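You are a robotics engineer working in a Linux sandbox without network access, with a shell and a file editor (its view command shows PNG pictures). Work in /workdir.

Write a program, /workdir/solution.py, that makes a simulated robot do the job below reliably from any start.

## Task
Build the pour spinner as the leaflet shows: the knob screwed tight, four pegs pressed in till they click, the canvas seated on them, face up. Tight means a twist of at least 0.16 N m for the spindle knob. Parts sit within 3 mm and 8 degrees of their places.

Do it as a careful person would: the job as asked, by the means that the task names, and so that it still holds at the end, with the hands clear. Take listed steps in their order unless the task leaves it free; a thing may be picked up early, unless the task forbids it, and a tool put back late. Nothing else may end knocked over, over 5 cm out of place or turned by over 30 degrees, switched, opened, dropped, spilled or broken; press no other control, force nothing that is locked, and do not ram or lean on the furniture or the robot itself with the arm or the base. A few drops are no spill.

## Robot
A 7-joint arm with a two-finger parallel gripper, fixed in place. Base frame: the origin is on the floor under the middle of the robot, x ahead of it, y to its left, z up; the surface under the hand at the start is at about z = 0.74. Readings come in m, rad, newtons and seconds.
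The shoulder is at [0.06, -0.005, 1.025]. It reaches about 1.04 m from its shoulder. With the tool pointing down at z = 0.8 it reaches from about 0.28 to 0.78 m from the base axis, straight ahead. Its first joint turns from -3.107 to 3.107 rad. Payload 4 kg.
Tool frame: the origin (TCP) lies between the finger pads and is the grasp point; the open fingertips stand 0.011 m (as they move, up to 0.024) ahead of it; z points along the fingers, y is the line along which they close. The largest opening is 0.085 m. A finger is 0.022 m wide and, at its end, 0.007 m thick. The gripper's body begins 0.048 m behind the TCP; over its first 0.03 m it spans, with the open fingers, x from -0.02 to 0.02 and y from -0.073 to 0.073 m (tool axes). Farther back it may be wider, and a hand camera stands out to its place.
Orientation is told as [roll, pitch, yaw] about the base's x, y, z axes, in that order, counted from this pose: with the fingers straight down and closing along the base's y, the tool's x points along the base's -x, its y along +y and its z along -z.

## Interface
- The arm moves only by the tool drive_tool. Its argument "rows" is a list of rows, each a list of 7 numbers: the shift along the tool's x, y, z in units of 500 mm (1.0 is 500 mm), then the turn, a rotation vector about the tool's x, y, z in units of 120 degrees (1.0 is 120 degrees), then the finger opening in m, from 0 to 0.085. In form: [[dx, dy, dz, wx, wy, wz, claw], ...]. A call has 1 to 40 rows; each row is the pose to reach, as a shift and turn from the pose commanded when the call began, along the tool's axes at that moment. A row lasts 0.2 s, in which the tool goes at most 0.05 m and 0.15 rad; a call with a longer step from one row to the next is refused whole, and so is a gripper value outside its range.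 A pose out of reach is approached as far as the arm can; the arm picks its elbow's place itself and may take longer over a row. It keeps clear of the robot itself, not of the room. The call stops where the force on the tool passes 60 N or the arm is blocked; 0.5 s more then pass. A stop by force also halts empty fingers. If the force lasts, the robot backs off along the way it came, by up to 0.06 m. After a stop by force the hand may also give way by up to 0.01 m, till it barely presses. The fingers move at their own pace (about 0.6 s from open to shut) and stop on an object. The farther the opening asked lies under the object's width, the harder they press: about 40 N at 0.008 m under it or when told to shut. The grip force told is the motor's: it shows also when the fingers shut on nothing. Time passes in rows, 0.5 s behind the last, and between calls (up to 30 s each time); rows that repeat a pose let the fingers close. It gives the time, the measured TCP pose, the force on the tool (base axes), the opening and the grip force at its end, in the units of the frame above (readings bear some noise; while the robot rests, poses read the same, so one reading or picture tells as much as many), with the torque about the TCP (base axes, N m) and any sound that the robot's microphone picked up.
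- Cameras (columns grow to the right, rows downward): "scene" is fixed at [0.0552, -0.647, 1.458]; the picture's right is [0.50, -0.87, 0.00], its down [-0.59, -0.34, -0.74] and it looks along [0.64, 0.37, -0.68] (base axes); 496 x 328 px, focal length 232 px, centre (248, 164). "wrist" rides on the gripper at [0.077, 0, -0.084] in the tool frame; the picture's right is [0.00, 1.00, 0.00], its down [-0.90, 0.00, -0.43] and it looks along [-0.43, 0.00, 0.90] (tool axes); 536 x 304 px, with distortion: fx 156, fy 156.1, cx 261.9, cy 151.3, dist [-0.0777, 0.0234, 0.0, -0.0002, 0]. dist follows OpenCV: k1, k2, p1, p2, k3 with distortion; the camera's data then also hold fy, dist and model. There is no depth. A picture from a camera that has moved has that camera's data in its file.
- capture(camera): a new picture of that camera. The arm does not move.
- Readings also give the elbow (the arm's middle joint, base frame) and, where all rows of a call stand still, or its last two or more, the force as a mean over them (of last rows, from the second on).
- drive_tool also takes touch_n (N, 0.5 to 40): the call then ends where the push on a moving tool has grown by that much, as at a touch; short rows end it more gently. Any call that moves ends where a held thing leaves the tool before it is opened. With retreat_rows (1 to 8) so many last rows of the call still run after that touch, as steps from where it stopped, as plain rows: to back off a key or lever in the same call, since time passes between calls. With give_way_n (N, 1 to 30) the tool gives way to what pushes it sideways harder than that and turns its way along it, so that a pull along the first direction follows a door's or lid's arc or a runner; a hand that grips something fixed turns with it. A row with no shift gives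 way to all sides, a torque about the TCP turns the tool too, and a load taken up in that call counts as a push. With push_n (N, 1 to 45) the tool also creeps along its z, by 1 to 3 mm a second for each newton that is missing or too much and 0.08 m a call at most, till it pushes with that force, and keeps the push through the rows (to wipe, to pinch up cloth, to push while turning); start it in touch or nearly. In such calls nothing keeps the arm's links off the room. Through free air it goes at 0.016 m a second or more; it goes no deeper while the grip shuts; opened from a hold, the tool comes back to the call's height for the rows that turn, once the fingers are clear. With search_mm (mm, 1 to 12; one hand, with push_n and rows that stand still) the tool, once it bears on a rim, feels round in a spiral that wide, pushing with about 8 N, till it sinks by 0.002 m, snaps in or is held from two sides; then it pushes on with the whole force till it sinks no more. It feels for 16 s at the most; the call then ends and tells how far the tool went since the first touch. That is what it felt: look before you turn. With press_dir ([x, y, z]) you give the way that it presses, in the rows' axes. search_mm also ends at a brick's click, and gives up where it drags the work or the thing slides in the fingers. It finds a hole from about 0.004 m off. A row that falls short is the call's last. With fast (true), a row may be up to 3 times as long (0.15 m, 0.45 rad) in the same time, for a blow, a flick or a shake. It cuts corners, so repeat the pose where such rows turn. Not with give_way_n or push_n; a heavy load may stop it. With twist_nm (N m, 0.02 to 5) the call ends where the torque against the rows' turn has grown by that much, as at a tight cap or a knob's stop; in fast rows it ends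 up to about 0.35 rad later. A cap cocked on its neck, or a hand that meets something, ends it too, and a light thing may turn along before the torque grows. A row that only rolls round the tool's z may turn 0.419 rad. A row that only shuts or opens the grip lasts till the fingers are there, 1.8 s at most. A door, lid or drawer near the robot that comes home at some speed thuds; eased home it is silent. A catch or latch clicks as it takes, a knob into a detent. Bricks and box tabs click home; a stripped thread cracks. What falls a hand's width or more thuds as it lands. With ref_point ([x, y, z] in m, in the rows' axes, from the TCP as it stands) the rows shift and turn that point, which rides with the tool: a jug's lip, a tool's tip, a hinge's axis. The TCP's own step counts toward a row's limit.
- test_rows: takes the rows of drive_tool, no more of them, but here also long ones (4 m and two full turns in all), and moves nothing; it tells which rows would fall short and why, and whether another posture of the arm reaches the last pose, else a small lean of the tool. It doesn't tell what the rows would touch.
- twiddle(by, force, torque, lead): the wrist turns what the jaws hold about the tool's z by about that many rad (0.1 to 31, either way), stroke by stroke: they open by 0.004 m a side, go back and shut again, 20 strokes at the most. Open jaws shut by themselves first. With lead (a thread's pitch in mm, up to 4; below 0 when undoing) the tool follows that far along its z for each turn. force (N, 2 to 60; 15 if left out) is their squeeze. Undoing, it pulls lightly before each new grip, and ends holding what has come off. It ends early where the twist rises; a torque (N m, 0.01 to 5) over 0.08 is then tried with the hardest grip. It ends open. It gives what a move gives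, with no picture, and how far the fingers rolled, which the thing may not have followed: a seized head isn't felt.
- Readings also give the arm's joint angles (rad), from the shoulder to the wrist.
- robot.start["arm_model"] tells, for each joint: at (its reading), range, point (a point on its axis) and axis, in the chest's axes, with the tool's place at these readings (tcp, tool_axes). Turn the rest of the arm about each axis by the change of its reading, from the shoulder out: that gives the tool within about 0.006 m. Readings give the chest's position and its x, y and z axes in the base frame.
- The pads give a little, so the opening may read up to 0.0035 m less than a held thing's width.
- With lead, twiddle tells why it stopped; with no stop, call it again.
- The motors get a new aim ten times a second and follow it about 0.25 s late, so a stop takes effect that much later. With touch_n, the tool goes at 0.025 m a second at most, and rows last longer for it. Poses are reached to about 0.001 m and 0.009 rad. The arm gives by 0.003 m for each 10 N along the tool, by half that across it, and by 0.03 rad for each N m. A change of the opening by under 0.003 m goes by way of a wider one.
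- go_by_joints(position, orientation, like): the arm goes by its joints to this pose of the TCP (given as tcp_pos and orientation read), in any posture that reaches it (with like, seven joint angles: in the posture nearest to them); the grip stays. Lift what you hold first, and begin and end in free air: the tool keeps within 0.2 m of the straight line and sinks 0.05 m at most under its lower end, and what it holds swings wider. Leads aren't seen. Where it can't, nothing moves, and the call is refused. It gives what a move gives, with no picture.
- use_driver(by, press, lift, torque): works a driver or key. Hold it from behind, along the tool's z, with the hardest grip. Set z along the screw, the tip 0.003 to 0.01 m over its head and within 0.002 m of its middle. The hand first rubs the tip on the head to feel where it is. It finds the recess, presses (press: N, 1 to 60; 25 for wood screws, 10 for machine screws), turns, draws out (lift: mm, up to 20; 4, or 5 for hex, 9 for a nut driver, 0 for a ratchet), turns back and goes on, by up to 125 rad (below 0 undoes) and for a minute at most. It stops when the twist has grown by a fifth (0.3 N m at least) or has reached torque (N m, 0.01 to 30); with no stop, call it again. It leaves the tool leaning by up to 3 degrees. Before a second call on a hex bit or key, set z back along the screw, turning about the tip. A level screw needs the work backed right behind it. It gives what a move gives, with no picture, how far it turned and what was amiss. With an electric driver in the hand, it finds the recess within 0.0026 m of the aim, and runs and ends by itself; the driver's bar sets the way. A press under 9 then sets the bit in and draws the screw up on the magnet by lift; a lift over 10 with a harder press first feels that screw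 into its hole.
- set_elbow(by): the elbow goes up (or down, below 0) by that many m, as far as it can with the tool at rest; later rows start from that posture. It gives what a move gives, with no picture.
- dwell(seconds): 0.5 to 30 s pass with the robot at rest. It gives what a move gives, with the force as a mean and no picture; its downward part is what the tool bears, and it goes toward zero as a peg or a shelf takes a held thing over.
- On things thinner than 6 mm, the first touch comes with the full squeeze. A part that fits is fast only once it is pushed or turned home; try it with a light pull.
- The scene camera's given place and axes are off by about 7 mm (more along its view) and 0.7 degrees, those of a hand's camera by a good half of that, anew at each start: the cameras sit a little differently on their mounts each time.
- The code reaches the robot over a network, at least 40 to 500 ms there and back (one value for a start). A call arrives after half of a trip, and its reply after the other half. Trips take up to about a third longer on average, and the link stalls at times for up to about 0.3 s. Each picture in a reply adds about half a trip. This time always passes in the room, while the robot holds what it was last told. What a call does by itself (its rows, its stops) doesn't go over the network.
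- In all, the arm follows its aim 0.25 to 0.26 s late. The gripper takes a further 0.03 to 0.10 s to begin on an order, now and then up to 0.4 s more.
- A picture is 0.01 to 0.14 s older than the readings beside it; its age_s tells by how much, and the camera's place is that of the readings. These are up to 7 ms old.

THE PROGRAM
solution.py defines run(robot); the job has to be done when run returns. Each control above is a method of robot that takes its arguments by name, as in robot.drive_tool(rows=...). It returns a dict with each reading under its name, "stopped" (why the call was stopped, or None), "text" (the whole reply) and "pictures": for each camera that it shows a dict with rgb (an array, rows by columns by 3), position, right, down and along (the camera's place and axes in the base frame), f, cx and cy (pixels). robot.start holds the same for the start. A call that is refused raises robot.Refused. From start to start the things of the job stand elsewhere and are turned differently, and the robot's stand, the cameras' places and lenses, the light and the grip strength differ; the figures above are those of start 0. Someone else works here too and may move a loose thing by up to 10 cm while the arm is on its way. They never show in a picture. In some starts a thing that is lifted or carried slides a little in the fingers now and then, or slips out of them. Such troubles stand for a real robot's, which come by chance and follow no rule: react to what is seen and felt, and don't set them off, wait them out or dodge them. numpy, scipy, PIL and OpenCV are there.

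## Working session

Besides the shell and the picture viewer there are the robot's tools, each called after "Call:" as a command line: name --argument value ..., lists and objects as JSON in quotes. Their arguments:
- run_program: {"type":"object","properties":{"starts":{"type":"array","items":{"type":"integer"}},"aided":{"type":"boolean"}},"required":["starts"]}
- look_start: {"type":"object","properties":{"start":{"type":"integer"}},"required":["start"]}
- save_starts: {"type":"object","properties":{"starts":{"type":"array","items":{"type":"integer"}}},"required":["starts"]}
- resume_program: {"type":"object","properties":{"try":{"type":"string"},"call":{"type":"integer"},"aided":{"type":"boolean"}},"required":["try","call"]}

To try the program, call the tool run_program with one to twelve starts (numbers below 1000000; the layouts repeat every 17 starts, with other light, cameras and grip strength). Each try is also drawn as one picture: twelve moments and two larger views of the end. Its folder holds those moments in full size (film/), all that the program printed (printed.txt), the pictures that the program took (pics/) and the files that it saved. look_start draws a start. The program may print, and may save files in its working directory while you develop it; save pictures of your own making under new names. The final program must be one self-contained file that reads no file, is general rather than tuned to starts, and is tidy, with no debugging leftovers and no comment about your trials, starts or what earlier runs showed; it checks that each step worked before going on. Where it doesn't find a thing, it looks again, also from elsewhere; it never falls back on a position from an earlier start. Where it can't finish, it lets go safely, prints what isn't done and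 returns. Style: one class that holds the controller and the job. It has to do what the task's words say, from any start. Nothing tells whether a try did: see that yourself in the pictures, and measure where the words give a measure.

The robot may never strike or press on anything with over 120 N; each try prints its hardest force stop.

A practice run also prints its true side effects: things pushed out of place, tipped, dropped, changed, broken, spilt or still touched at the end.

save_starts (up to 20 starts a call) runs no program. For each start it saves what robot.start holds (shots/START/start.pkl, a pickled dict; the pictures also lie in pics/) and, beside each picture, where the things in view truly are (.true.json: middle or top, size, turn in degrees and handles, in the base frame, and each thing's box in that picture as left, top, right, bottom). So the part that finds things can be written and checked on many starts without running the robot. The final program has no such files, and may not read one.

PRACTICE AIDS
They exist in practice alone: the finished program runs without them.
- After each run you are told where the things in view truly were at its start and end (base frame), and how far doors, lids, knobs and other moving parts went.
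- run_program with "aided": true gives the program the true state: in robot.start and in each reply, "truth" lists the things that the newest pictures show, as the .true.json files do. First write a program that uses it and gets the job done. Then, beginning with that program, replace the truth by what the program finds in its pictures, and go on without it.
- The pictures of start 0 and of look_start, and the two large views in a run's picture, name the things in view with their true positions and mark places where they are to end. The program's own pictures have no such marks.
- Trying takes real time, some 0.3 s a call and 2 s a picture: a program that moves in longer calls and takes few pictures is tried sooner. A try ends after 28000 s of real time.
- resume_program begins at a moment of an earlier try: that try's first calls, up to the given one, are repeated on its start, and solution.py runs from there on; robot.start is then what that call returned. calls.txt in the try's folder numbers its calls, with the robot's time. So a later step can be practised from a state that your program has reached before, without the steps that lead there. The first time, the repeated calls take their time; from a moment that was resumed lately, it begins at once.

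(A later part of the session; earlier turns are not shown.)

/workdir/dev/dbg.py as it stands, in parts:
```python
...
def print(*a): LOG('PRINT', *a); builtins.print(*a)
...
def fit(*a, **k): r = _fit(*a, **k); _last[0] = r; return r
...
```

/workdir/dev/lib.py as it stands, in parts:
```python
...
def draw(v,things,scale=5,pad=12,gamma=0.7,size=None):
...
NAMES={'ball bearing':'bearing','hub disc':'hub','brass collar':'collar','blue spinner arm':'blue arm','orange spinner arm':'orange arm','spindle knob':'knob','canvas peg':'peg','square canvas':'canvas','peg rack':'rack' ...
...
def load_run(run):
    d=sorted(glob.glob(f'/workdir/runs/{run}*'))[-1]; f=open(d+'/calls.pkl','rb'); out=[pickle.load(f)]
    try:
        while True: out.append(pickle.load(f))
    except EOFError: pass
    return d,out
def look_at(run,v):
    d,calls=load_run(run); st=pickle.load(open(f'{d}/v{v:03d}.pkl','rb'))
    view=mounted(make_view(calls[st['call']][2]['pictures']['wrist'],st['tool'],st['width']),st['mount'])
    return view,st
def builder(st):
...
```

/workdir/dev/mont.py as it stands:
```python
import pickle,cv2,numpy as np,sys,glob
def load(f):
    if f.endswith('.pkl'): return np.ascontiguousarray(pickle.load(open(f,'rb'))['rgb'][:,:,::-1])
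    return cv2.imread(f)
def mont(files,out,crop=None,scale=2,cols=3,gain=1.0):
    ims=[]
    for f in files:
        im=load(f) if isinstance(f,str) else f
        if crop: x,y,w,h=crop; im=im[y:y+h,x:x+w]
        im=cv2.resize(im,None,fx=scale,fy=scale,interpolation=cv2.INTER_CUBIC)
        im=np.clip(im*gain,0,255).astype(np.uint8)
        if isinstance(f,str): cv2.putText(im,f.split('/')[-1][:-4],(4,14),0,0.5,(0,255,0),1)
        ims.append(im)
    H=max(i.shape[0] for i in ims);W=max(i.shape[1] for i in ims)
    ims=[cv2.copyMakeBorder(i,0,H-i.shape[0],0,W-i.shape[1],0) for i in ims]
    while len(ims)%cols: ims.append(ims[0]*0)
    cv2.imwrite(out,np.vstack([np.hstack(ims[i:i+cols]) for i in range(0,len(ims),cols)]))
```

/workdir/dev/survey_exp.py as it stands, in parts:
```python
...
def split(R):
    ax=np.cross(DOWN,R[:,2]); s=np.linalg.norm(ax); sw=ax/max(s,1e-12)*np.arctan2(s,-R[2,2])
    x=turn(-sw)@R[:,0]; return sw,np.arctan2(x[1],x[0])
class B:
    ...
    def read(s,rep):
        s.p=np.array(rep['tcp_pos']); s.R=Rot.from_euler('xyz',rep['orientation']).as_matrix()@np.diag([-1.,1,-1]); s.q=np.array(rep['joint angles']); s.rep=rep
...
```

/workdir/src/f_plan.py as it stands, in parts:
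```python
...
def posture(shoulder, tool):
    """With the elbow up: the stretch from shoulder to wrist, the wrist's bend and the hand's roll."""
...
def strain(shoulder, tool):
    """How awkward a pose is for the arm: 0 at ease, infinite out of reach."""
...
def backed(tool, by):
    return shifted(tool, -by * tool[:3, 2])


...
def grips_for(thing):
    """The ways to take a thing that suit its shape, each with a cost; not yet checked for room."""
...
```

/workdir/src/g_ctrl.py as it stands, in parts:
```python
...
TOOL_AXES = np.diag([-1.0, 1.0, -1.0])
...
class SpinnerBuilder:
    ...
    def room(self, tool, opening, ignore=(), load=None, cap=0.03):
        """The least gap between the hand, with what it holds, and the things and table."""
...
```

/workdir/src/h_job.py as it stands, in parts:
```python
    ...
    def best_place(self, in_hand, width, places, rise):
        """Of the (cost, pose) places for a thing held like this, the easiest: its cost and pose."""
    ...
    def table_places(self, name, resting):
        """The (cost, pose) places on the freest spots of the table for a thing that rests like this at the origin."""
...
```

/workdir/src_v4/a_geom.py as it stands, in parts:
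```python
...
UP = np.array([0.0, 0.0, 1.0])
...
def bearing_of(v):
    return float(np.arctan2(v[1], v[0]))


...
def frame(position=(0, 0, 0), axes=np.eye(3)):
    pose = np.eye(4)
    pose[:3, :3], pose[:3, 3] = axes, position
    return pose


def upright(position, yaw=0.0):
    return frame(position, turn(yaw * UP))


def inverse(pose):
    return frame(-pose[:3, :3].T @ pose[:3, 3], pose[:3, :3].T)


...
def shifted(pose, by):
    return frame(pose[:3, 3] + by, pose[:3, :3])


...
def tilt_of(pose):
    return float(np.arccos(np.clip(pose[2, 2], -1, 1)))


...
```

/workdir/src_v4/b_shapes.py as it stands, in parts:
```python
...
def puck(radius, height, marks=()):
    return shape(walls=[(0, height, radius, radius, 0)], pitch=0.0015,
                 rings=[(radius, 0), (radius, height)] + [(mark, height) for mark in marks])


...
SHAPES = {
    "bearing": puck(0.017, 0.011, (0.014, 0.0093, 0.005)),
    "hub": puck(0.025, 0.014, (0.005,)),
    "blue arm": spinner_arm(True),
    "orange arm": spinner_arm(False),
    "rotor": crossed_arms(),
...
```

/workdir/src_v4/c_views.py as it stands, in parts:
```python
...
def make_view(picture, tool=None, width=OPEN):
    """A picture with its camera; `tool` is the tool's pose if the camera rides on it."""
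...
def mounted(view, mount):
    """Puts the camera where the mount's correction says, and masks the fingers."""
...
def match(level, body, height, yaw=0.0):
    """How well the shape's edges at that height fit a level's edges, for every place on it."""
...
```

View /workdir/v/a.png

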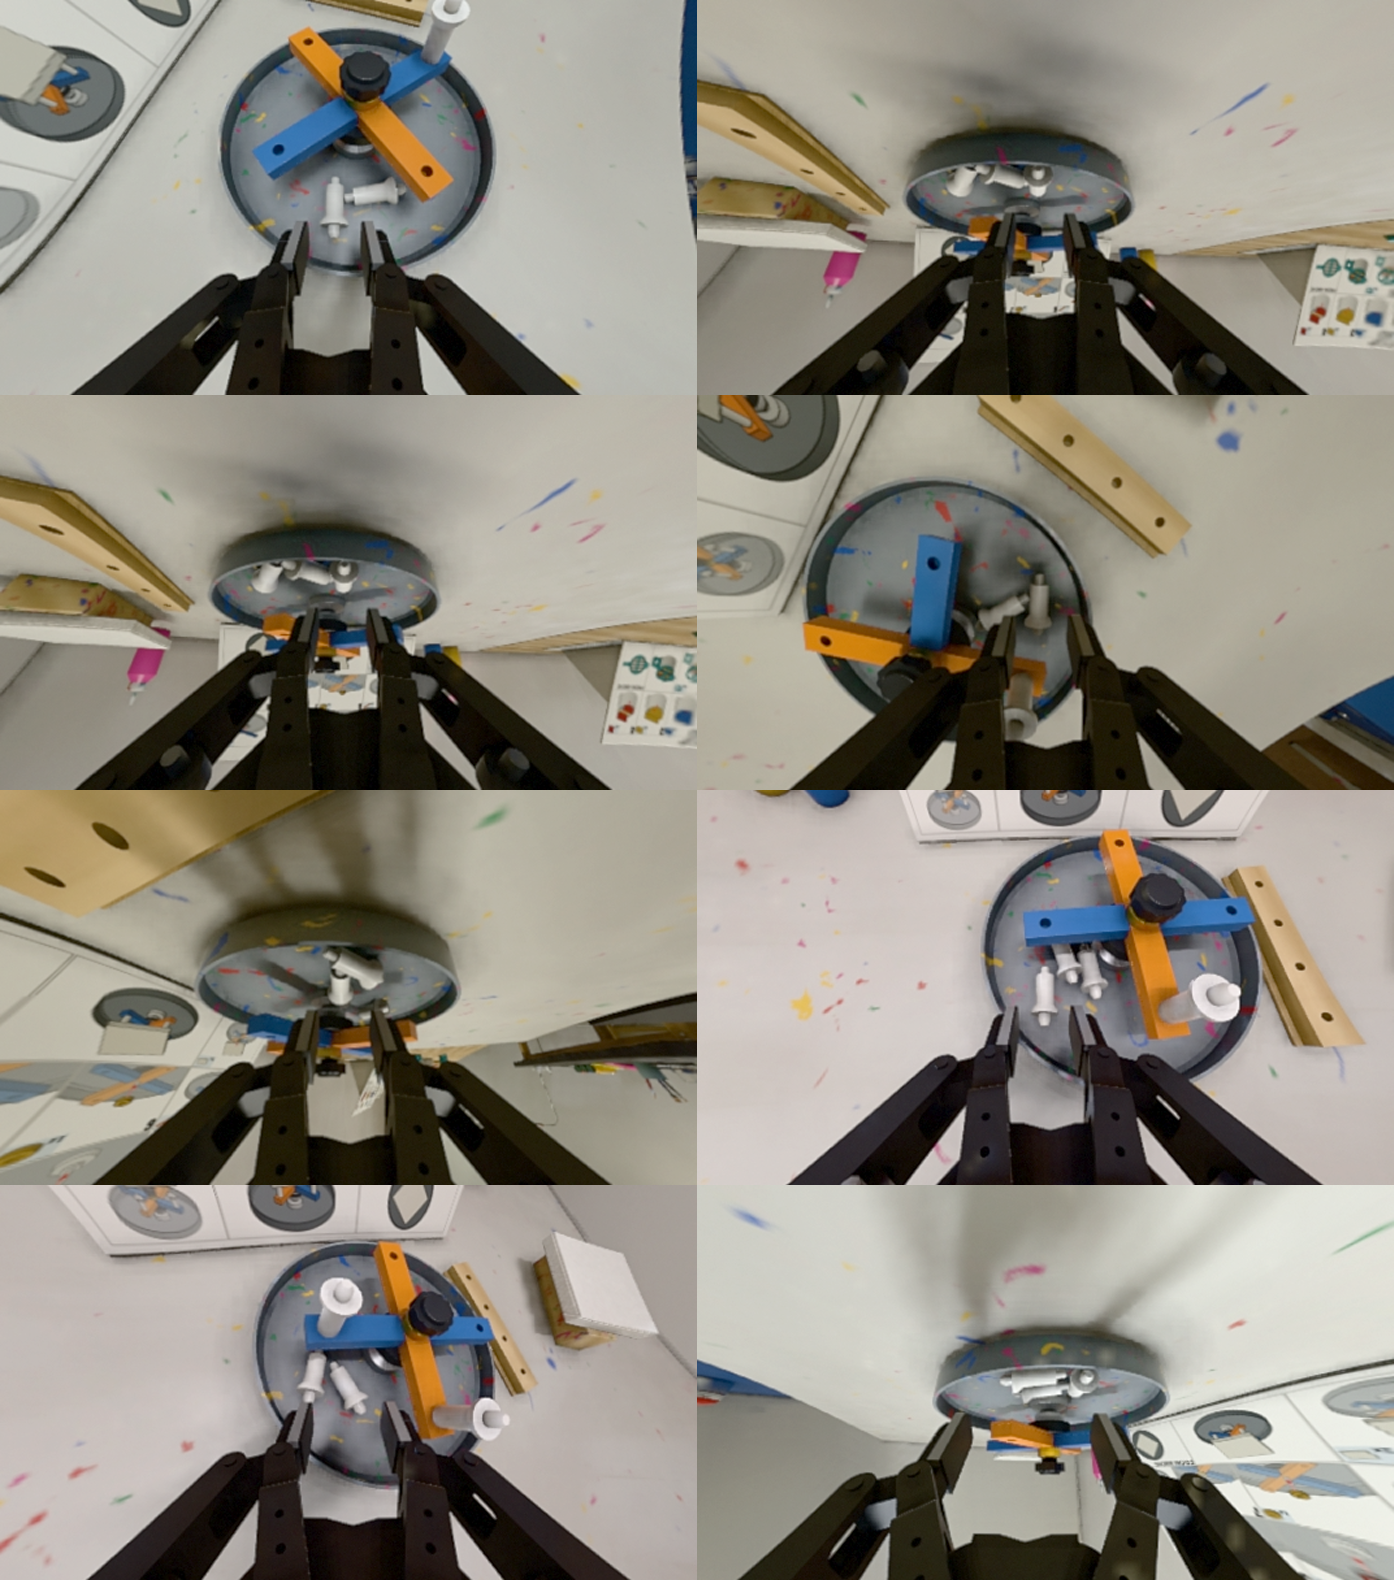

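```bash
cd /workdir && cp -r src src_v5 && python - <<'EOF'
import re,glob,numpy as np
rows=[];ih=[];hs=[]
for f in glob.glob('runs/02[78]_*/log.txt')+glob.glob('runs/014*/log.txt'):
    for l in open(f):
        m=re.match(r'  confirm (\w+) sup ([\d.]+)/(\d+) (.*?) true .* err \[(.*?)\] tilt ([\d.]+)/(\d+)',l)
        if m:
            e=np.linalg.norm([float(x) for x in m.group(5).split()]); rows.append((m.group(1),float(m.group(2)),int(m.group(3)),m.group(4),round(e,1),m.group(6),m.group(7),f[5:17]))
        m=re.match(r'  in hand sup ([\d.]+)/(\d+) \[.*?\] (.*?) true .* err \[(.*?)\] tilt ([\d.]+)/(\d+)',l)
        if m:
            e=np.linalg.norm([float(x) for x in m.group(4).split()]); ih.append((float(m.group(1)),int(m.group(2)),m.group(3),round(e,1),m.group(5),m.group(6),f[5:17]))
        m=re.match(r'  height ([-\d.]+) (.*?) true',l)
        if m: hs.append((m.group(2),float(m.group(1))))
print('False:'); [print(r) for r in sorted([r for r in rows if r[0]=='False'],key=lambda r:-r[1])[:26]]
print('True but wrong:'); [print(r) for r in rows if r[0]=='True' and r[4]>4]
print('low true', sorted(r[1] for r in rows if r[0]=='True' and r[4]<=4)[:20])
print('in hand'); [print(r) for r in sorted(ih)[:22]]
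print('in hand big err'); [print(r) for r in ih if r[3]>3.5 and r[0]>0.45]
for k in set(h[0] for h in hs):
    a=np.array([h[1] for h in hs if h[0]==k]); print(k,len(a),np.percentile(a,[0,10,50,90,100]).round(1))
EOF
```

```text
False:
('False', 0.8, 126, 'peg 2', np.float64(1.0), '83.7', '83', '027_start129')
('False', 0.78, 145, 'peg 2', np.float64(4.0), '83.7', '83', '027_start129')
('False', 0.76, 138, 'peg 2', np.float64(1.1), '83.7', '83', '027_start129')
('False', 0.69, 110, 'peg 2', np.float64(1.4), '83.7', '83', '027_start129')
('False', 0.59, 177, 'peg 1', np.float64(1.5), '83.7', '83', '028_start110')
('False', 0.57, 179, 'peg 1', np.float64(0.6), '83.7', '83', '028_start110')
('False', 0.57, 177, 'peg 1', np.float64(1.0), '83.7', '83', '028_start110')
('False', 0.54, 177, 'peg 1', np.float64(1.6), '83.7', '83', '028_start110')
('False', 0.53, 176, 'peg 2', np.float64(1.8), '83.7', '83', '028_start109')
('False', 0.52, 66, 'peg 2', np.float64(1.3), '83.7', '83', '028_start134')
('False', 0.52, 76, 'peg 2', np.float64(1.5), '83.7', '83', '028_start134')
('False', 0.5, 62, 'peg 2', np.float64(1.5), '83.7', '83', '028_start134')
('False', 0.5, 59, 'peg 2', np.float64(1.3), '83.7', '83', '028_start134')
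('False', 0.5, 58, 'peg 2', np.float64(1.2), '83.7', '83', '028_start134')
('False', 0.5, 59, 'peg 2', np.float64(1.3), '83.7', '83', '028_start134')
('False', 0.47, 62, 'peg 2', np.float64(1.3), '83.7', '83', '028_start134')
('False', 0.47, 74, 'peg 2', np.float64(1.4), '83.7', '83', '028_start134')
('False', 0.47, 61, 'peg 2', np.float64(1.3), '83.7', '83', '028_start134')
('False', 0.47, 56, 'peg 2', np.float64(1.4), '83.7', '83', '028_start134')
('False', 0.47, 59, 'peg 2', np.float64(1.3), '83.7', '83', '028_start134')
('False', 0.47, 65, 'peg 2', np.float64(1.4), '83.7', '83', '028_start134')
('False', 0.47, 57, 'peg 2', np.float64(1.4), '83.7', '83', '028_start134')
('False', 0.47, 173, 'peg 4', np.float64(5.3), '83.7', '83', '028_start116')
('False', 0.46, 61, 'peg 2', np.float64(1.2), '83.7', '83', '028_start134')
('False', 0.46, 59, 'peg 2', np.float64(1.4), '83.7', '83', '028_start134')
('False', 0.46, 62, 'peg 2', np.float64(1.3), '83.7', '83', '028_start134')
True but wrong:
('True', 0.7, 125, 'peg 2', np.float64(4.4), '0.0', '4', '028_start134')
('True', 0.44, 145, 'peg 2', np.float64(13.3), '83.7', '83', '027_start129')
('True', 0.49, 217, 'bearing', np.float64(6.4), '0.0', '22', '028_start114')
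('True', 0.81, 198, 'hub', np.float64(5.8), '0.0', '0', '028_start114')
('True', 0.68, 131, 'peg 2', np.float64(4.1), '0.0', '3', '028_start109')
('True', 0.34, 221, 'hub', np.float64(8.1), '0.0', '0', '027_start122')
('True', 0.33, 138, 'peg 3', np.float64(13.5), '83.7', '46', '028_start112')
low true [0.4, 0.41, 0.41, 0.41, 0.43, 0.44, 0.44, 0.44, 0.46, 0.49, 0.49, 0.49, 0.49, 0.49, 0.51, 0.51, 0.51, 0.51, 0.51, 0.52]
in hand
(0.24, 96, 'peg 2', np.float64(5.6), '83.8', '103', '028_start109')
(0.34, 213, 'hub', np.float64(11.5), '0.4', '1', '027_start122')
(0.34, 289, 'bearing', np.float64(6.2), '0.3', '13', '028_start114')
(0.34, 298, 'bearing', np.float64(5.3), '0.2', '6', '028_start114')
(0.35, 215, 'hub', np.float64(9.8), '0.3', '0', '027_start122')
(0.35, 300, 'bearing', np.float64(4.9), '0.1', '24', '028_start114')
(0.36, 214, 'hub', np.float64(9.1), '0.4', '0', '027_start122')
(0.36, 284, 'bearing', np.float64(4.7), '0.3', '6', '028_start114')
(0.37, 217, 'knob', np.float64(2.5), '0.4', '2', '027_start132')
(0.37, 293, 'bearing', np.float64(4.5), '0.1', '6', '028_start114')
(0.38, 321, 'bearing', np.float64(2.6), '0.2', '0', '027_start131')
(0.39, 174, 'peg 4', np.float64(4.5), '3.9', '3', '028_start114')
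(0.4, 100, 'peg 4', np.float64(0.4), '83.3', '84', '027_start125')
(0.44, 95, 'peg 4', np.float64(1.0), '84.4', '84', '027_start132')
(0.46, 63, 'peg 3', np.float64(0.9), '0.5', '1', '027_start119')
(0.46, 67, 'peg 2', np.float64(1.3), '0.4', '2', '027_start125')
(0.46, 93, 'peg 4', np.float64(5.8), '0.5', '17', '027_start132')
(0.46, 105, 'peg 4', np.float64(0.8), '83.4', '82', '027_start132')
(0.46, 175, 'peg 1', np.float64(4.9), '84.4', '95', '028_start114')
(0.46, 219, 'knob', np.float64(1.6), '0.5', '1', '027_start124')
(0.47, 97, 'peg 4', np.float64(1.0), '84.2', '83', '027_start132')
(0.47, 170, 'peg 4', np.float64(1.5), '83.9', '85', '027_start133')
in hand big err
(0.59, 95, 'peg 2', np.float64(3.6), '84.2', '83', '028_start110')
(0.8, 251, 'hub', np.float64(4.4), '0.0', '0', '028_start114')
(0.8, 256, 'hub', np.float64(3.7), '0.3', '0', '028_start114')
(0.78, 255, 'hub', np.float64(4.3), '0.2', '1', '028_start114')
(0.46, 175, 'peg 1', np.float64(4.9), '84.4', '95', '028_start114')
(0.67, 90, 'peg 2', np.float64(4.7), '84.2', '95', '028_start109')
(0.77, 131, 'peg 4', np.float64(4.0), '0.2', '3', '028_start103')
(0.46, 93, 'peg 4', np.float64(5.8), '0.5', '17', '027_start132')
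bearing 20 [-0.8  0.3  1.1  2.8  3.5]
blue arm 20 [-0.7 -0.1  0.3  0.9  0.9]
collar 20 [-1.9 -1.3  0.6  1.8  2.4]
knob 20 [0.7 0.8 1.7 3.9 4.2]
hub 23 [2.8 3.  4.1 5.4 6.4]
orange arm 20 [-0.9 -0.6 -0.2  0.3  0.5]
```

```bash
cd /workdir && cat > dev/t_hub.py <<'EOF'
exec(open('/workdir/dev/lib.py').read())
import re
S={}
for d in sorted(glob.glob('runs/02[78]_*')):
    log=open(d+'/log.txt').read().split('\n'); v=None; run=d[5:]
    _,calls=load_run(run)
    for l in log:
        m=re.match(r'  look v(\d+)',l)
        if m: v=int(m.group(1))
        m=re.match(r'  (height [-\d.]+|confirm True sup \S+) (hub|bearing) true',l)
        if m:
            st=pickle.load(open(f'{d}/v{v:03d}.pkl','rb')); view=mounted(make_view(calls[st['call']][2]['pictures']['wrist'],st['tool'],st['width']),st['mount'])
            view.rgb=view.rgb.copy()
            t=[t for t in st['truth'] if NAMES.get(t['name'])==m.group(2)][0]
            S.setdefault((m.group(2),l[2:8]),[]).append((view,np.array(t['centre']),st['things']['tray'],run))
pickle.dump(S,open('/tmp/hub.pkl','wb'))
for (name,kind),L in S.items():
    for r in ((0.025,0.0254,0.0258,0.0262) if name=='hub' else (0.0167,0.017,0.0173,0.0176)):
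        body=puck(r,0.014,(0.005,)) if name=='hub' else puck(r,0.011,(0.014,0.0093,0.005)); out=[]
        for view,c,tray,run in L:
            p=upright(c-(0.0065 if name=='hub' else 0.0045)*UP); res=fit([view],body,p,(0.003,0.003,0.003,0,0,0)); out.append((res.support,(res.pose-p)[2,3]*1000))
        out=np.array(out); print(name,kind,r,len(L),'sup %.3f dz %.1f +- %.1f'%(out[:,0].mean(),out[:,1].mean(),out[:,1].std()))
L=S['hub','height']
mont([draw(v,[(SHAPES['hub'],upright(c-0.0065*UP))],size=330) for v,c,_,r in L[:12]],'v/a.png',cols=4)
EOF
python dev/t_hub.py
```

```text
bearing confir 0.0167 25 sup 0.848 dz 2.0 +- 0.7
bearing confir 0.017 25 sup 0.850 dz 1.1 +- 0.8
bearing confir 0.0173 25 sup 0.835 dz 0.3 +- 0.7
bearing confir 0.0176 25 sup 0.805 dz -0.4 +- 0.6
bearing height 0.0167 20 sup 0.781 dz 2.0 +- 0.4
bearing height 0.017 20 sup 0.773 dz 0.7 +- 0.4
bearing height 0.0173 20 sup 0.748 dz -0.5 +- 0.5
bearing height 0.0176 20 sup 0.708 dz -1.3 +- 0.5
hub confir 0.025 21 sup 0.842 dz 3.3 +- 0.8
hub confir 0.0254 21 sup 0.843 dz 1.3 +- 0.7
hub confir 0.0258 21 sup 0.840 dz -0.7 +- 0.7
hub confir 0.0262 21 sup 0.834 dz -2.7 +- 0.7
hub height 0.025 23 sup 0.768 dz 4.7 +- 0.6
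hub height 0.0254 23 sup 0.773 dz 2.6 +- 0.5
hub height 0.0258 23 sup 0.771 dz 0.6 +- 0.4
hub height 0.0262 23 sup 0.770 dz -1.4 +- 0.4
```

```bash
cd /workdir && dev/S 122 150 | grep -A22 'stack hub' | head -40; grep -h 'confirm False' runs/027*/log.txt runs/014*/log.txt | grep -v 83.7 | cut -c1-120 | head -20
```

```text
== stack hub #43
 grip hub direct True cost 0.00 lean 0 open 0.068
 confirm False sup 0.07/227 hub true [0.621, -0.001, 0.747] err [38.2 54.9 0. ] 
 spot hub [(([0.628, 0.004, 0.74 ]), (0.53), 0.0)] 
 grip hub direct True cost 0.00 lean 0 open 0.068
 confirm True sup 0.34/221 hub true [0.62, -0.002, 0.747] err [7.4 3.2 0. ] 
 grasp True w 0.0494 
 in hand sup 0.36/214 [-0.5 0.1 17.6] hub true [0.615, -0.367, 0.855] err [ 6.4 -4.4 4.8] tilt 0.4/0 
 spindle sup 0.67/775 [ 0.6207 -0.3702] tray true [0.621, -0.37, 0.785] err [-0.3 -0.2 0. ] 
 touch True z 0.0950 
 feel False clicks 0 z 0.0949 
 feel False clicks 0 z 0.0950 
 feel False clicks 0 z 0.0948 
 in hand sup 0.35/215 [-0.5 0.1 17.6] hub true [0.614, -0.365, 0.846] err [ 7.2 -4.4 4.9] tilt 0.3/0 
 spindle sup 0.70/777 [ 0.6206 -0.3705] tray true [0.621, -0.37, 0.785] err [-0.4 -0.5 0. ] 
 touch True z 0.0948 
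 feel False clicks 0 z 0.0948 
 feel False clicks 0 z 0.0946 
 feel False clicks 0 z 0.0945 
 in hand sup 0.34/213 [-0.5 0.1 14.1] hub true [0.614, -0.365, 0.846] err [ 7.3 -4. 7.9] tilt 0.4/1 
 spindle sup 0.67/775 [ 0.6209 -0.3707] tray true [0.621, -0.37, 0.785] err [-0.1 -0.7 0. ] 
 touch True z 0.0979 
 feel True clicks 0 z 0.0491 
  confirm False sup 0.05/127 collar true [0.304, -0.289, 0.745] err [25.9 53.3  0. ] tilt 0.0/0 
  confirm False sup 0.07/227 hub true [0.621, -0.001, 0.747] err [38.2 54.9  0. ] tilt 0.0/0 
  confirm False sup 0.26/114 peg 3 true [0.739, -0.637, 0.75] err [-18.5  16.8  17.5] tilt 0.0/83 
  confirm False sup 0.04/296 bearing true [0.478, -0.202, 0.745] err [-51.5  -9.5   0.5] tilt 0.0/0 
  confirm False sup 0.24/128 peg 2 true [0.623, -0.141, 0.828] err [-3.1 26.8  8.5] tilt 0.0/3 
  confirm False sup 0.19/129 peg 2 true [0.625, -0.143, 0.828] err [-9.3 28.2  8.5] tilt 0.0/3 
  confirm False sup 0.03/361 blue arm true [0.482, -0.158, 0.747] err [-54.6   1.4   0. ] tilt 0.0/0 yawerr -0.7 
  confirm False sup 0.26/360 blue arm true [0.485, -0.158, 0.747] err [-6.9  0.5  0. ] tilt 0.0/0 yawerr -0.4 
  confirm False sup 0.32/130 peg 4 true [0.397, -0.105, 0.75] err [14.7 -9.1 17.5] tilt 0.0/83 
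  confirm False sup 0.30/130 peg 4 true [0.398, -0.106, 0.75] err [12.9 -6.6 17.5] tilt 0.0/83 
  confirm False sup 0.27/131 peg 4 true [0.401, -0.107, 0.75] err [ 9.3 -4.5 17.5] tilt 0.0/83 
  confirm False sup 0.28/122 peg 4 true [0.429, -0.427, 0.767] err [0.6 0.6 0.5] tilt 0.0/0 grep: runs/014*/log.txt: No such file or directory
```

```bash
cd /workdir && dev/L 110 all | sed -n '/== put_down  #388/,/== put_down  #417/p' | grep -e look -e grip; cat > dev/t_lie.py <<'EOF'
exec(open('/workdir/dev/lib.py').read())
view,st=look_at('028_start110',int(sys.argv[1])); b=builder(st); name='peg 4'
t=b.things[name]; print('pose',t.pose[:3,3],'nub bearing',np.degrees(bearing_of(t.pose[:3,2])),'outward',np.degrees(bearing_of(t.pose[:3,3]-b.shoulder)))
for k,v in b.things.items(): print(k,v.pose[:3,3].round(3),end='; ')
places=b.table_places(name,np.eye(4)); print(); print(sorted({(round(c,2),tuple(p[:2,3].round(2).tolist())) for c,p in places}))
rated=[]
for grip in grips_for(t):
    poses=(grip.tool, backed(grip.entry, 0.06), shifted(grip.tool, 0.035 * UP))
    s=max(strain(b.shoulder,p) for p in poses)
    if s<np.inf and not grip.askew: rated.append((grip.cost+s,grip))
rated.sort(key=lambda e:e[0])
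for c,g in rated[:25]:
    print('%.2f lean %.0f toward_pin %.2f'%(c,np.degrees(tilt_of(-g.tool)),-g.tool[:3,2]@t.pose[:3,2]),np.round(posture(b.shoulder,g.tool),2),'room %.1f'%(1000*b.room(g.tool,g.opening,(name,))),'onward %.2f'%b.best_place(inverse(g.tool)@t.pose,g.width,places,0.04)[0])
EOF
python dev/t_lie.py 79
```

```text
  look v78 #390 
  grip peg 4 direct False cost 0.85 lean 10 open 0.032 posture [ 0.43  0.35 -0.04] [19s]
  look v79 #396 
  look v80 #406 
  grip peg 4 direct False cost 0.85 lean 10 open 0.032 posture [ 0.43  0.35 -0.02] [17s]
  look v81 #412 
pose [ 0.3387 -0.414   0.7475] nub bearing 122.64294792947261 outward -55.72347659402212
tray [ 0.534 -0.291  0.74 ]; leaflet [ 0.994 -0.261  0.799]; bottle 0 [ 0.92  -0.682  0.74 ]; bottle 1 [0.922 0.044 0.74 ]; bottle 2 [0.93  0.048 0.74 ]; bottle 3 [0.93  0.117 0.74 ]; canvas [ 0.635 -0.703  0.781]; rack [ 0.606 -0.509  0.74 ]; rest [ 0.635 -0.703  0.74 ]; bearing [ 0.534 -0.291  0.771]; hub [ 0.534 -0.291  0.782]; blue arm [ 0.533 -0.291  0.796]; orange arm [ 0.533 -0.29   0.796]; collar [ 0.533 -0.291  0.81 ]; knob [ 0.533 -0.291  0.82 ]; peg 2 [ 0.514 -0.36   0.801]; peg 3 [ 0.603 -0.31   0.801]; peg 4 [ 0.339 -0.414  0.748]; 
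[(np.float64(0.23), (0.32, -0.39)), (np.float64(0.23), (0.41, -0.09)), (np.float64(0.24), (0.29, -0.33)), (np.float64(0.24), (0.29, -0.3)), (np.float64(0.24), (0.29, -0.27)), (np.float64(0.24), (0.32, -0.18)), (np.float64(0.24), (0.47, -0.06)), (np.float64(0.25), (0.29, -0.24))]
0.88 lean 10 toward_pin 0.28 [ 0.43  0.34 -0.05] room 23.0 onward inf
0.94 lean 30 toward_pin 0.59 [0.31 0.38 0.02] room 21.2 onward inf
1.18 lean 0 toward_pin 0.11 [ 0.48  0.63 -0.03] room 23.0 onward inf
1.36 lean 10 toward_pin 0.28 [ 0.43  0.34 -0.05] room 23.0 onward inf
1.42 lean 30 toward_pin 0.59 [0.31 0.38 0.02] room 21.2 onward inf
1.53 lean 10 toward_pin -0.06 [ 0.53  0.92 -0.02] room 23.0 onward inf
1.64 lean 20 toward_pin 0.44 [ 0.37  0.01 -1.65] room 22.4 onward inf
1.66 lean 0 toward_pin 0.11 [ 0.48  0.63 -0.03] room 23.0 onward inf
1.87 lean 20 toward_pin -0.24 [ 0.58  1.2  -0.02] room 22.4 onward inf
2.01 lean 10 toward_pin -0.06 [ 0.53  0.92 -0.02] room 23.0 onward inf
2.12 lean 20 toward_pin 0.44 [ 0.37  0.01 -1.65] room 22.4 onward inf
2.20 lean 30 toward_pin -0.40 [ 0.63  1.49 -0.02] room 21.1 onward inf
2.35 lean 20 toward_pin -0.24 [ 0.58  1.2  -0.02] room 22.4 onward inf
2.68 lean 30 toward_pin -0.40 [ 0.63  1.49 -0.02] room 21.1 onward inf
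```

```bash
cd /workdir && cat dev/mc3.py; grep -h -A3 'grip peg.*open 0.0\(37\|43\|63\|71\)' runs/028*/log.txt >/dev/null; python - <<'EOF'
import re,glob,collections
C=collections.Counter()
for f in glob.glob('/workdir/runs/028*/log.txt'):
    g=None
    for l in open(f):
        m=re.match(r'  grip peg \d direct (\w+) cost (\S+) lean (\d+) open (\S+)',l)
        if m: g=m.groups()
        m=re.match(r'  grasp (\w+) w (\S+)',l)
        if m and g: C[g[3],m.group(1),round(float(m.group(2)),3) if m.group(1)=='True' else '']+=1; g=None
for k in sorted(C,key=str): print(k,C[k])
EOF
```

```text
exec(open('/workdir/dev/mc.py').read().split('import collections')[0])
import collections
stats=collections.Counter()
for n,T in Ls.items():
    name='peg %d'%rng.integers(1,5); b=stage(T,name); t=b.things[name]; tray=T['tray'][:3,3]
    for _ in range(999):
        r=rng.uniform(0.03,0.075); a=rng.uniform(0,7); yaw=rng.uniform(0,7)
        if rng.uniform()<0.0: r=0.113; yaw=a+np.pi/2*rng.choice([-1,1])+rng.normal()*0.1
        P=lying(tray+r*heading(a)+TRAY_FLOOR*UP,yaw); pts=carry(P,t.body.points); rr=np.linalg.norm((pts-tray)[:,:2],axis=1)
        if rr.max()<0.1265 and rr.min()>0.022: break
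    t.pose=P; t.look=LOOKS['lying peg']; t.floor=TABLE+TRAY_FLOOR
    seq=[]
    def turn_rotor(by):
        seq.append(f'turn {by:.2f}')
        for k in b.done[2:]: b.things[k].pose=turned(b.things[k].pose,by*UP,tray)
    b.turn_rotor=turn_rotor; b.inspect_rotor=lambda:0; b.search=lambda n:0; b.settle=b.rise=lambda *a:0; b.touch=lambda *a:True
    def fly(g,o): b.aim=g; seq.append(f'drag lean {np.degrees(tilt_of(-g)):.0f}')
    def move(g,*a,**k):
        if 'push_n' in k: t.pose=shifted(t.pose,(g-b.aim)[:3,3]); seq.append(f'r{length((middle_of(t)-tray)[:2]):.3f}')
    b.fly=fly; b.move=move; t0=time.time()
    for _ in range(8):
        res,g=plan(b,name)
        if g is not None: seq.append(f'{res} lean {np.degrees(tilt_of(-g.tool)):.0f} open {g.opening:.3f} cost {g.cost:.1f}'); break
        try: b.make_room(name)
        except RuntimeError: seq.append('STUCK'); break
    print(n,f'r {r:.3f} rel yaw {np.degrees(wrap(yaw-a,np.pi)):.0f}',seq,f'{time.time()-t0:.0f}s',flush=True)
('0.024', 'False', '') 8
('0.024', 'True', 0.015) 2
('0.024', 'True', 0.016) 1
('0.025', 'False', '') 7
('0.025', 'True', 0.009) 9
('0.025', 'True', 0.01) 56
('0.032', 'False', '') 17
('0.032', 'True', 0.015) 23
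('0.032', 'True', 0.016) 25
('0.032', 'True', 0.02) 1
('0.037', 'False', '') 5
('0.037', 'True', 0.019) 1
('0.037', 'True', 0.02) 2
('0.043', 'False', '') 1
('0.063', 'False', '') 4
('0.063', 'True', 0.055) 1
('0.071', 'False', '') 8
('0.071', 'True', 0.055) 2
```

```bash
cd /workdir && dev/L 110 all | sed -n '/#585/,/#607/p' | grep -v -e 'drive 1 ' | cut -c1-260; python - <<'EOF'
exec(open('/workdir/dev/lib.py').read())
d,calls=load_run('028_start110')
print(calls[0]['arm_model']['range'])
for n in range(584,608):
    k,kw,r=calls[n]
    if k=='capture': continue
    tool=frame(r['tcp_pos'],Rotation.from_euler('xyz',r['orientation']).as_matrix()@TOOL_AXES)
    print(n,np.round(r['joint angles'],2),np.round(posture(np.array([0.06,-0.005,1.025]),tool),2),np.round(r['elbow'],2))
print(calls[606][2]['text'])
EOF
```

```text
  look v121 #585 
  prior         [12.8 -0.  23.4] peg 1 true [0.474, -0.062, 0.771] err [-0.8  0.5 -0.6] tilt 83.8/84
  in hand sup 0.63/94 [12.9  0.  23. ] peg 1 true [0.474, -0.062, 0.771] err [-0.8  0.5 -0.2] tilt 83.8/84 
    #587 drive 10 {'touch_n': 2} [0.4838, -0.0656, 0.7679] F [1.0, 0.6, 0.3] [0.01, 0.02, -0.01] w 0.0155 t 1546.8 stopped in row 7: the force on the tool changed by as much as was aske 
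  touch True z 0.0069 
    #589 drive 3  [0.4764, -0.0614, 0.818] F [0.9, 0.2, 0.0]  w 0.0353 t 1549.3  
  grip peg 1 direct True cost 1.37 lean 20 open 0.032 posture [0.33 0.16 0.7 ] [18s]
    #590 drive 20  [0.4645, -0.0562, 0.8255] F [-0.4, 0.4, -0.1]  w 0.0323 t 1571.8  
    #591 drive 5  [0.4616, -0.0536, 0.8246] F [-0.7, 0.3, -0.6]  w 0.0323 t 1573.5  
  look v122 #592 
  confirm True sup 0.64/179 peg 1 true [0.475, -0.061, 0.75] err [0.  0.1 0. ] tilt 83.7/83 
    #596 drive 13 {'touch_n': 4} [0.481, -0.0634, 0.7689] F [-0.5, 0.4, -0.3] [-0.02, -0.02, 0.03] w 0.0323 t 1579.7  
  touch False 
    #599 drive 3  [0.4809, -0.064, 0.8084] F [0.1, -0.4, -0.6]  w 0.0155 t 1583.0  
  grasp True w 0.0155 
== put_down  #599
    #600 drive 17  [0.4799, -0.046, 0.8077] F [-0.1, 0.7, -0.7]  w 0.0155 t 1587.3  {'out of reach, approached as far as the arm can': 'row 16 (row 16: joint 6, 7 at its end (1 is at the shoulder); sh
== by_joints  #600
    #601 drive 6  [0.4791, -0.0466, 0.8193] F [-0.4, 0.6, 0.7]  w 0.0155 t 1588.1  {'out of reach, approached as far as the arm can': 'row 1 (row 1: joint 6, 7 at its end (1 is at the shoulder); short
REFUSED go_by_joints it found no way there; nothing moved
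PRINT the arm could not change its posture; trying again
== put_down  #602
    #603 drive 3  [0.4792, -0.0464, 0.8191] F [-0.6, -0.4, -0.2]  w 0.0155 t 1589.3  {'out of reach, approached as far as the arm can': 'row 1 (row 1: joint 6, 7 at its end (1 is at the shoulder); sho
== by_joints  #603
    #604 drive 6  [0.4771, -0.0458, 0.83] F [0.8, -0.4, -0.1]  w 0.0155 t 1590.2  {'out of reach, approached as far as the arm can': 'row 1 (row 1: joint 6, 7 at its end (1 is at the shoulder); short 
REFUSED go_by_joints it found no way there; nothing moved
PRINT the arm could not change its posture; trying again
== put_down  #605
    #606 drive 4  [0.4766, -0.0459, 0.8293] F [-1.3, -0.5, -0.9]  w 0.0155 t 1591.4  {'out of reach, approached as far as the arm can': 'row 1 (row 1: joint 6, 7 at its end (1 is at the shoulder); sho
== by_joints  #606
    #607 drive 5  [0.475, -0.0458, 0.8389] F [-0.2, -0.9, -0.2]  w 0.0155 t 1592.2  {'out of reach, approached as far as the arm can': 'row 1 (row 1: joint 6, 7 at its end (1 is at the shoulder); shor
[[-3.05433, 3.05433], [-2.19911, 2.19911], [-3.05433, 3.05433], [0.03491, 2.53073], [-3.05433, 3.05433], [-2.04204, 2.04204], [-3.05433, 3.05433]]
584 [-0.02  0.59  0.13  2.08 -0.02  0.31 -0.34] [ 0.38  0.31 -0.59] [ 0.29 -0.01  1.37]
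586 [-0.02  0.62  0.12  2.09 -0.02  0.28 -0.34] [ 0.38  0.28 -0.61] [ 0.3  -0.01  1.36]
587 [-0.02  0.65  0.12  2.09 -0.02  0.25 -0.35] [ 0.38  0.26 -0.65] [ 0.31 -0.01  1.36]
588 [-0.02  0.64  0.12  2.09 -0.02  0.25 -0.35] [ 0.38  0.26 -0.65] [ 0.31 -0.01  1.36]
589 [ 0.01  0.51  0.15  2.08 -0.01  0.39 -0.35] [ 0.38  0.39 -0.57] [ 0.27 -0.    1.39]
590 [-0.21  0.47 -0.22  2.23  0.99  0.29  1.1 ] [0.33 0.22 1.34] [ 0.24 -0.04  1.4 ]
591 [-0.24  0.47 -0.28  2.27  1.25  0.29  1.48] [0.32 0.18 1.69] [ 0.24 -0.05  1.4 ]
593 [-0.09  0.56 -0.07  2.27  1.62  0.18  1.13] [0.32 0.15 1.1 ] [ 0.28 -0.03  1.38]
594 [-0.1   0.56 -0.07  2.27  1.61  0.18  1.13] [0.32 0.15 1.09] [ 0.28 -0.03  1.38]
595 [-0.1   0.56 -0.07  2.27  1.63  0.18  1.13] [0.32 0.14 1.1 ] [ 0.28 -0.03  1.38]
596 [-0.18  0.64 -0.17  2.25  1.88  0.25  0.89] [0.33 0.16 0.7 ] [ 0.31 -0.05  1.36]
597 [-0.18  0.64 -0.17  2.25  1.87  0.25  0.89] [0.33 0.16 0.7 ] [ 0.31 -0.05  1.36]
598 [-0.18  0.65 -0.17  2.25  1.88  0.25  0.88] [0.33 0.16 0.7 ] [ 0.31 -0.05  1.36]
599 [-0.23  0.54 -0.24  2.23  1.35  0.27  1.42] [0.33 0.16 1.57] [ 0.27 -0.06  1.39]
600 [-0.09  1.34 -0.91  1.31  1.17  2.05  3.06] [ 0.58  1.58 -2.84] [ 0.47 -0.05  1.13]
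601 [-0.1   1.31 -0.91  1.33  1.16  2.05  3.06] [ 0.58  1.58 -2.84] [ 0.46 -0.05  1.13]
602 [-0.1   1.31 -0.91  1.33  1.16  2.05  3.05] [ 0.58  1.58 -2.84] [ 0.46 -0.05  1.13]
603 [-0.1   1.29 -0.92  1.34  1.15  2.06  3.05] [ 0.58  1.6  -2.83] [ 0.46 -0.05  1.14]
604 [-0.09  1.28 -0.9   1.35  1.14  2.05  3.06] [ 0.57  1.59 -2.83] [ 0.46 -0.05  1.15]
605 [-0.09  1.26 -0.9   1.36  1.13  2.05  3.06] [ 0.57  1.6  -2.83] [ 0.46 -0.05  1.16]
606 [-0.09  1.26 -0.9   1.36  1.13  2.05  3.06] [ 0.57  1.6  -2.83] [ 0.46 -0.05  1.16]
607 [-0.09  1.23 -0.89  1.37  1.1   2.05  3.06] [ 0.57  1.61 -2.83] [ 0.45 -0.04  1.17]
time_s: 1593.5
tcp_pos: [0.4751, -0.0457, 0.8389]
orientation: [-0.246, 1.003, 0.796]
ft_force: [-0.5, 0.4, 0.2]
moment: [-0.05, 0.03, 0.02]
grip_width: 0.0155
gripper_force: 43.0
joint angles: [-0.094, 1.264, -0.904, 1.36, 1.131, 2.053, 3.056]
elbow: [0.4592, -0.0476, 1.1594]
out of reach, approached as far as the arm can: row 1 (row 1: joint 6, 7 at its end (1 is at the shoulder); short by 0.004 m and 0.087 rad)
joints allow a turn about the tool's z of: [6.283, 0.0]
chest position: [-0.0, -0.0001, 1.0249]
chest axes: [[1.0, 0.0, 0.0], [0.0, 1.0, 0.0], [0.0, 0.0, 1.0]]
stops so far: 1
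```

```bash
cd /workdir && grep -c by_joints runs/02[78]*/log.txt | tr '\n' ' '; echo; python - <<'EOF'
exec(open('/workdir/dev/lib.py').read())
for d in sorted(glob.glob('runs/027_*')):
    _,calls=load_run(d[5:]); J=np.array([c[2]['joint angles'] for c in calls[1:] if 'joint angles' in c[2]])
    oor=sum('out of reach' in c[2].get('text','') for c in calls[1:])
    g=[l for l in open(d+'/log.txt') if l.startswith('  grip canvas')]
    print(d[5:],'max j5 %.2f j6 %.2f j7 %.2f'%tuple(abs(J[:,4:]).max(0)),'oor',oor,g[0][7:90].strip() if g else '')
EOF
```

```text
runs/027_start119/log.txt:0 runs/027_start122/log.txt:0 runs/027_start123/log.txt:0 runs/027_start124/log.txt:0 runs/027_start125/log.txt:0 runs/027_start127/log.txt:0 runs/027_start129/log.txt:0 runs/027_start130/log.txt:0 runs/027_start131/log.txt:0 runs/027_start132/log.txt:1 runs/027_start133/log.txt:1 runs/027_start135/log.txt:0 runs/028_start103/log.txt:1 runs/028_start105/log.txt:1 runs/028_start109/log.txt:3 runs/028_start110/log.txt:12 runs/028_start112/log.txt:1 runs/028_start114/log.txt:1 runs/028_start116/log.txt:1 runs/028_start134/log.txt:1 
027_start119 max j5 1.37 j6 1.80 j7 2.84 oor 0 canvas direct True cost 2.13 lean 81 open 0.045 posture [ 0.53  1.09 -1.64]
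027_start122 max j5 2.59 j6 1.92 j7 3.00 oor 0 canvas direct True cost 2.01 lean 79 open 0.041 posture [0.59 0.84 1.2 ]
027_start123 max j5 2.78 j6 1.74 j7 2.95 oor 0 canvas direct True cost 2.03 lean 81 open 0.045 posture [0.46 1.3  1.47] [3s]
027_start124 max j5 2.74 j6 1.82 j7 2.97 oor 0 canvas direct True cost 2.63 lean 82 open 0.045 posture [0.46 1.35 1.28]
027_start125 max j5 2.54 j6 1.87 j7 3.01 oor 0 canvas direct True cost 1.60 lean 82 open 0.037 posture [0.48 1.26 1.38]
027_start127 max j5 2.65 j6 1.74 j7 2.90 oor 0 canvas direct True cost 1.58 lean 82 open 0.037 posture [0.54 1.1  1.29]
027_start129 max j5 1.00 j6 1.96 j7 2.89 oor 0 
027_start130 max j5 0.87 j6 1.91 j7 2.70 oor 0 canvas direct True cost 2.35 lean 79 open 0.055 posture [0.54 1.04 1.64]
027_start131 max j5 0.83 j6 1.90 j7 2.71 oor 0 
027_start132 max j5 2.96 j6 1.79 j7 2.83 oor 0 canvas direct True cost 2.32 lean 80 open 0.045 posture [0.49 1.18 1.53]
027_start133 max j5 2.51 j6 1.85 j7 3.02 oor 0 canvas direct True cost 2.68 lean 76 open 0.055 posture [0.53 0.98 1.56]
027_start135 max j5 0.81 j6 1.79 j7 2.78 oor 0 canvas direct True cost 2.90 lean 78 open 0.055 posture [0.49 1.12 1.43]
```

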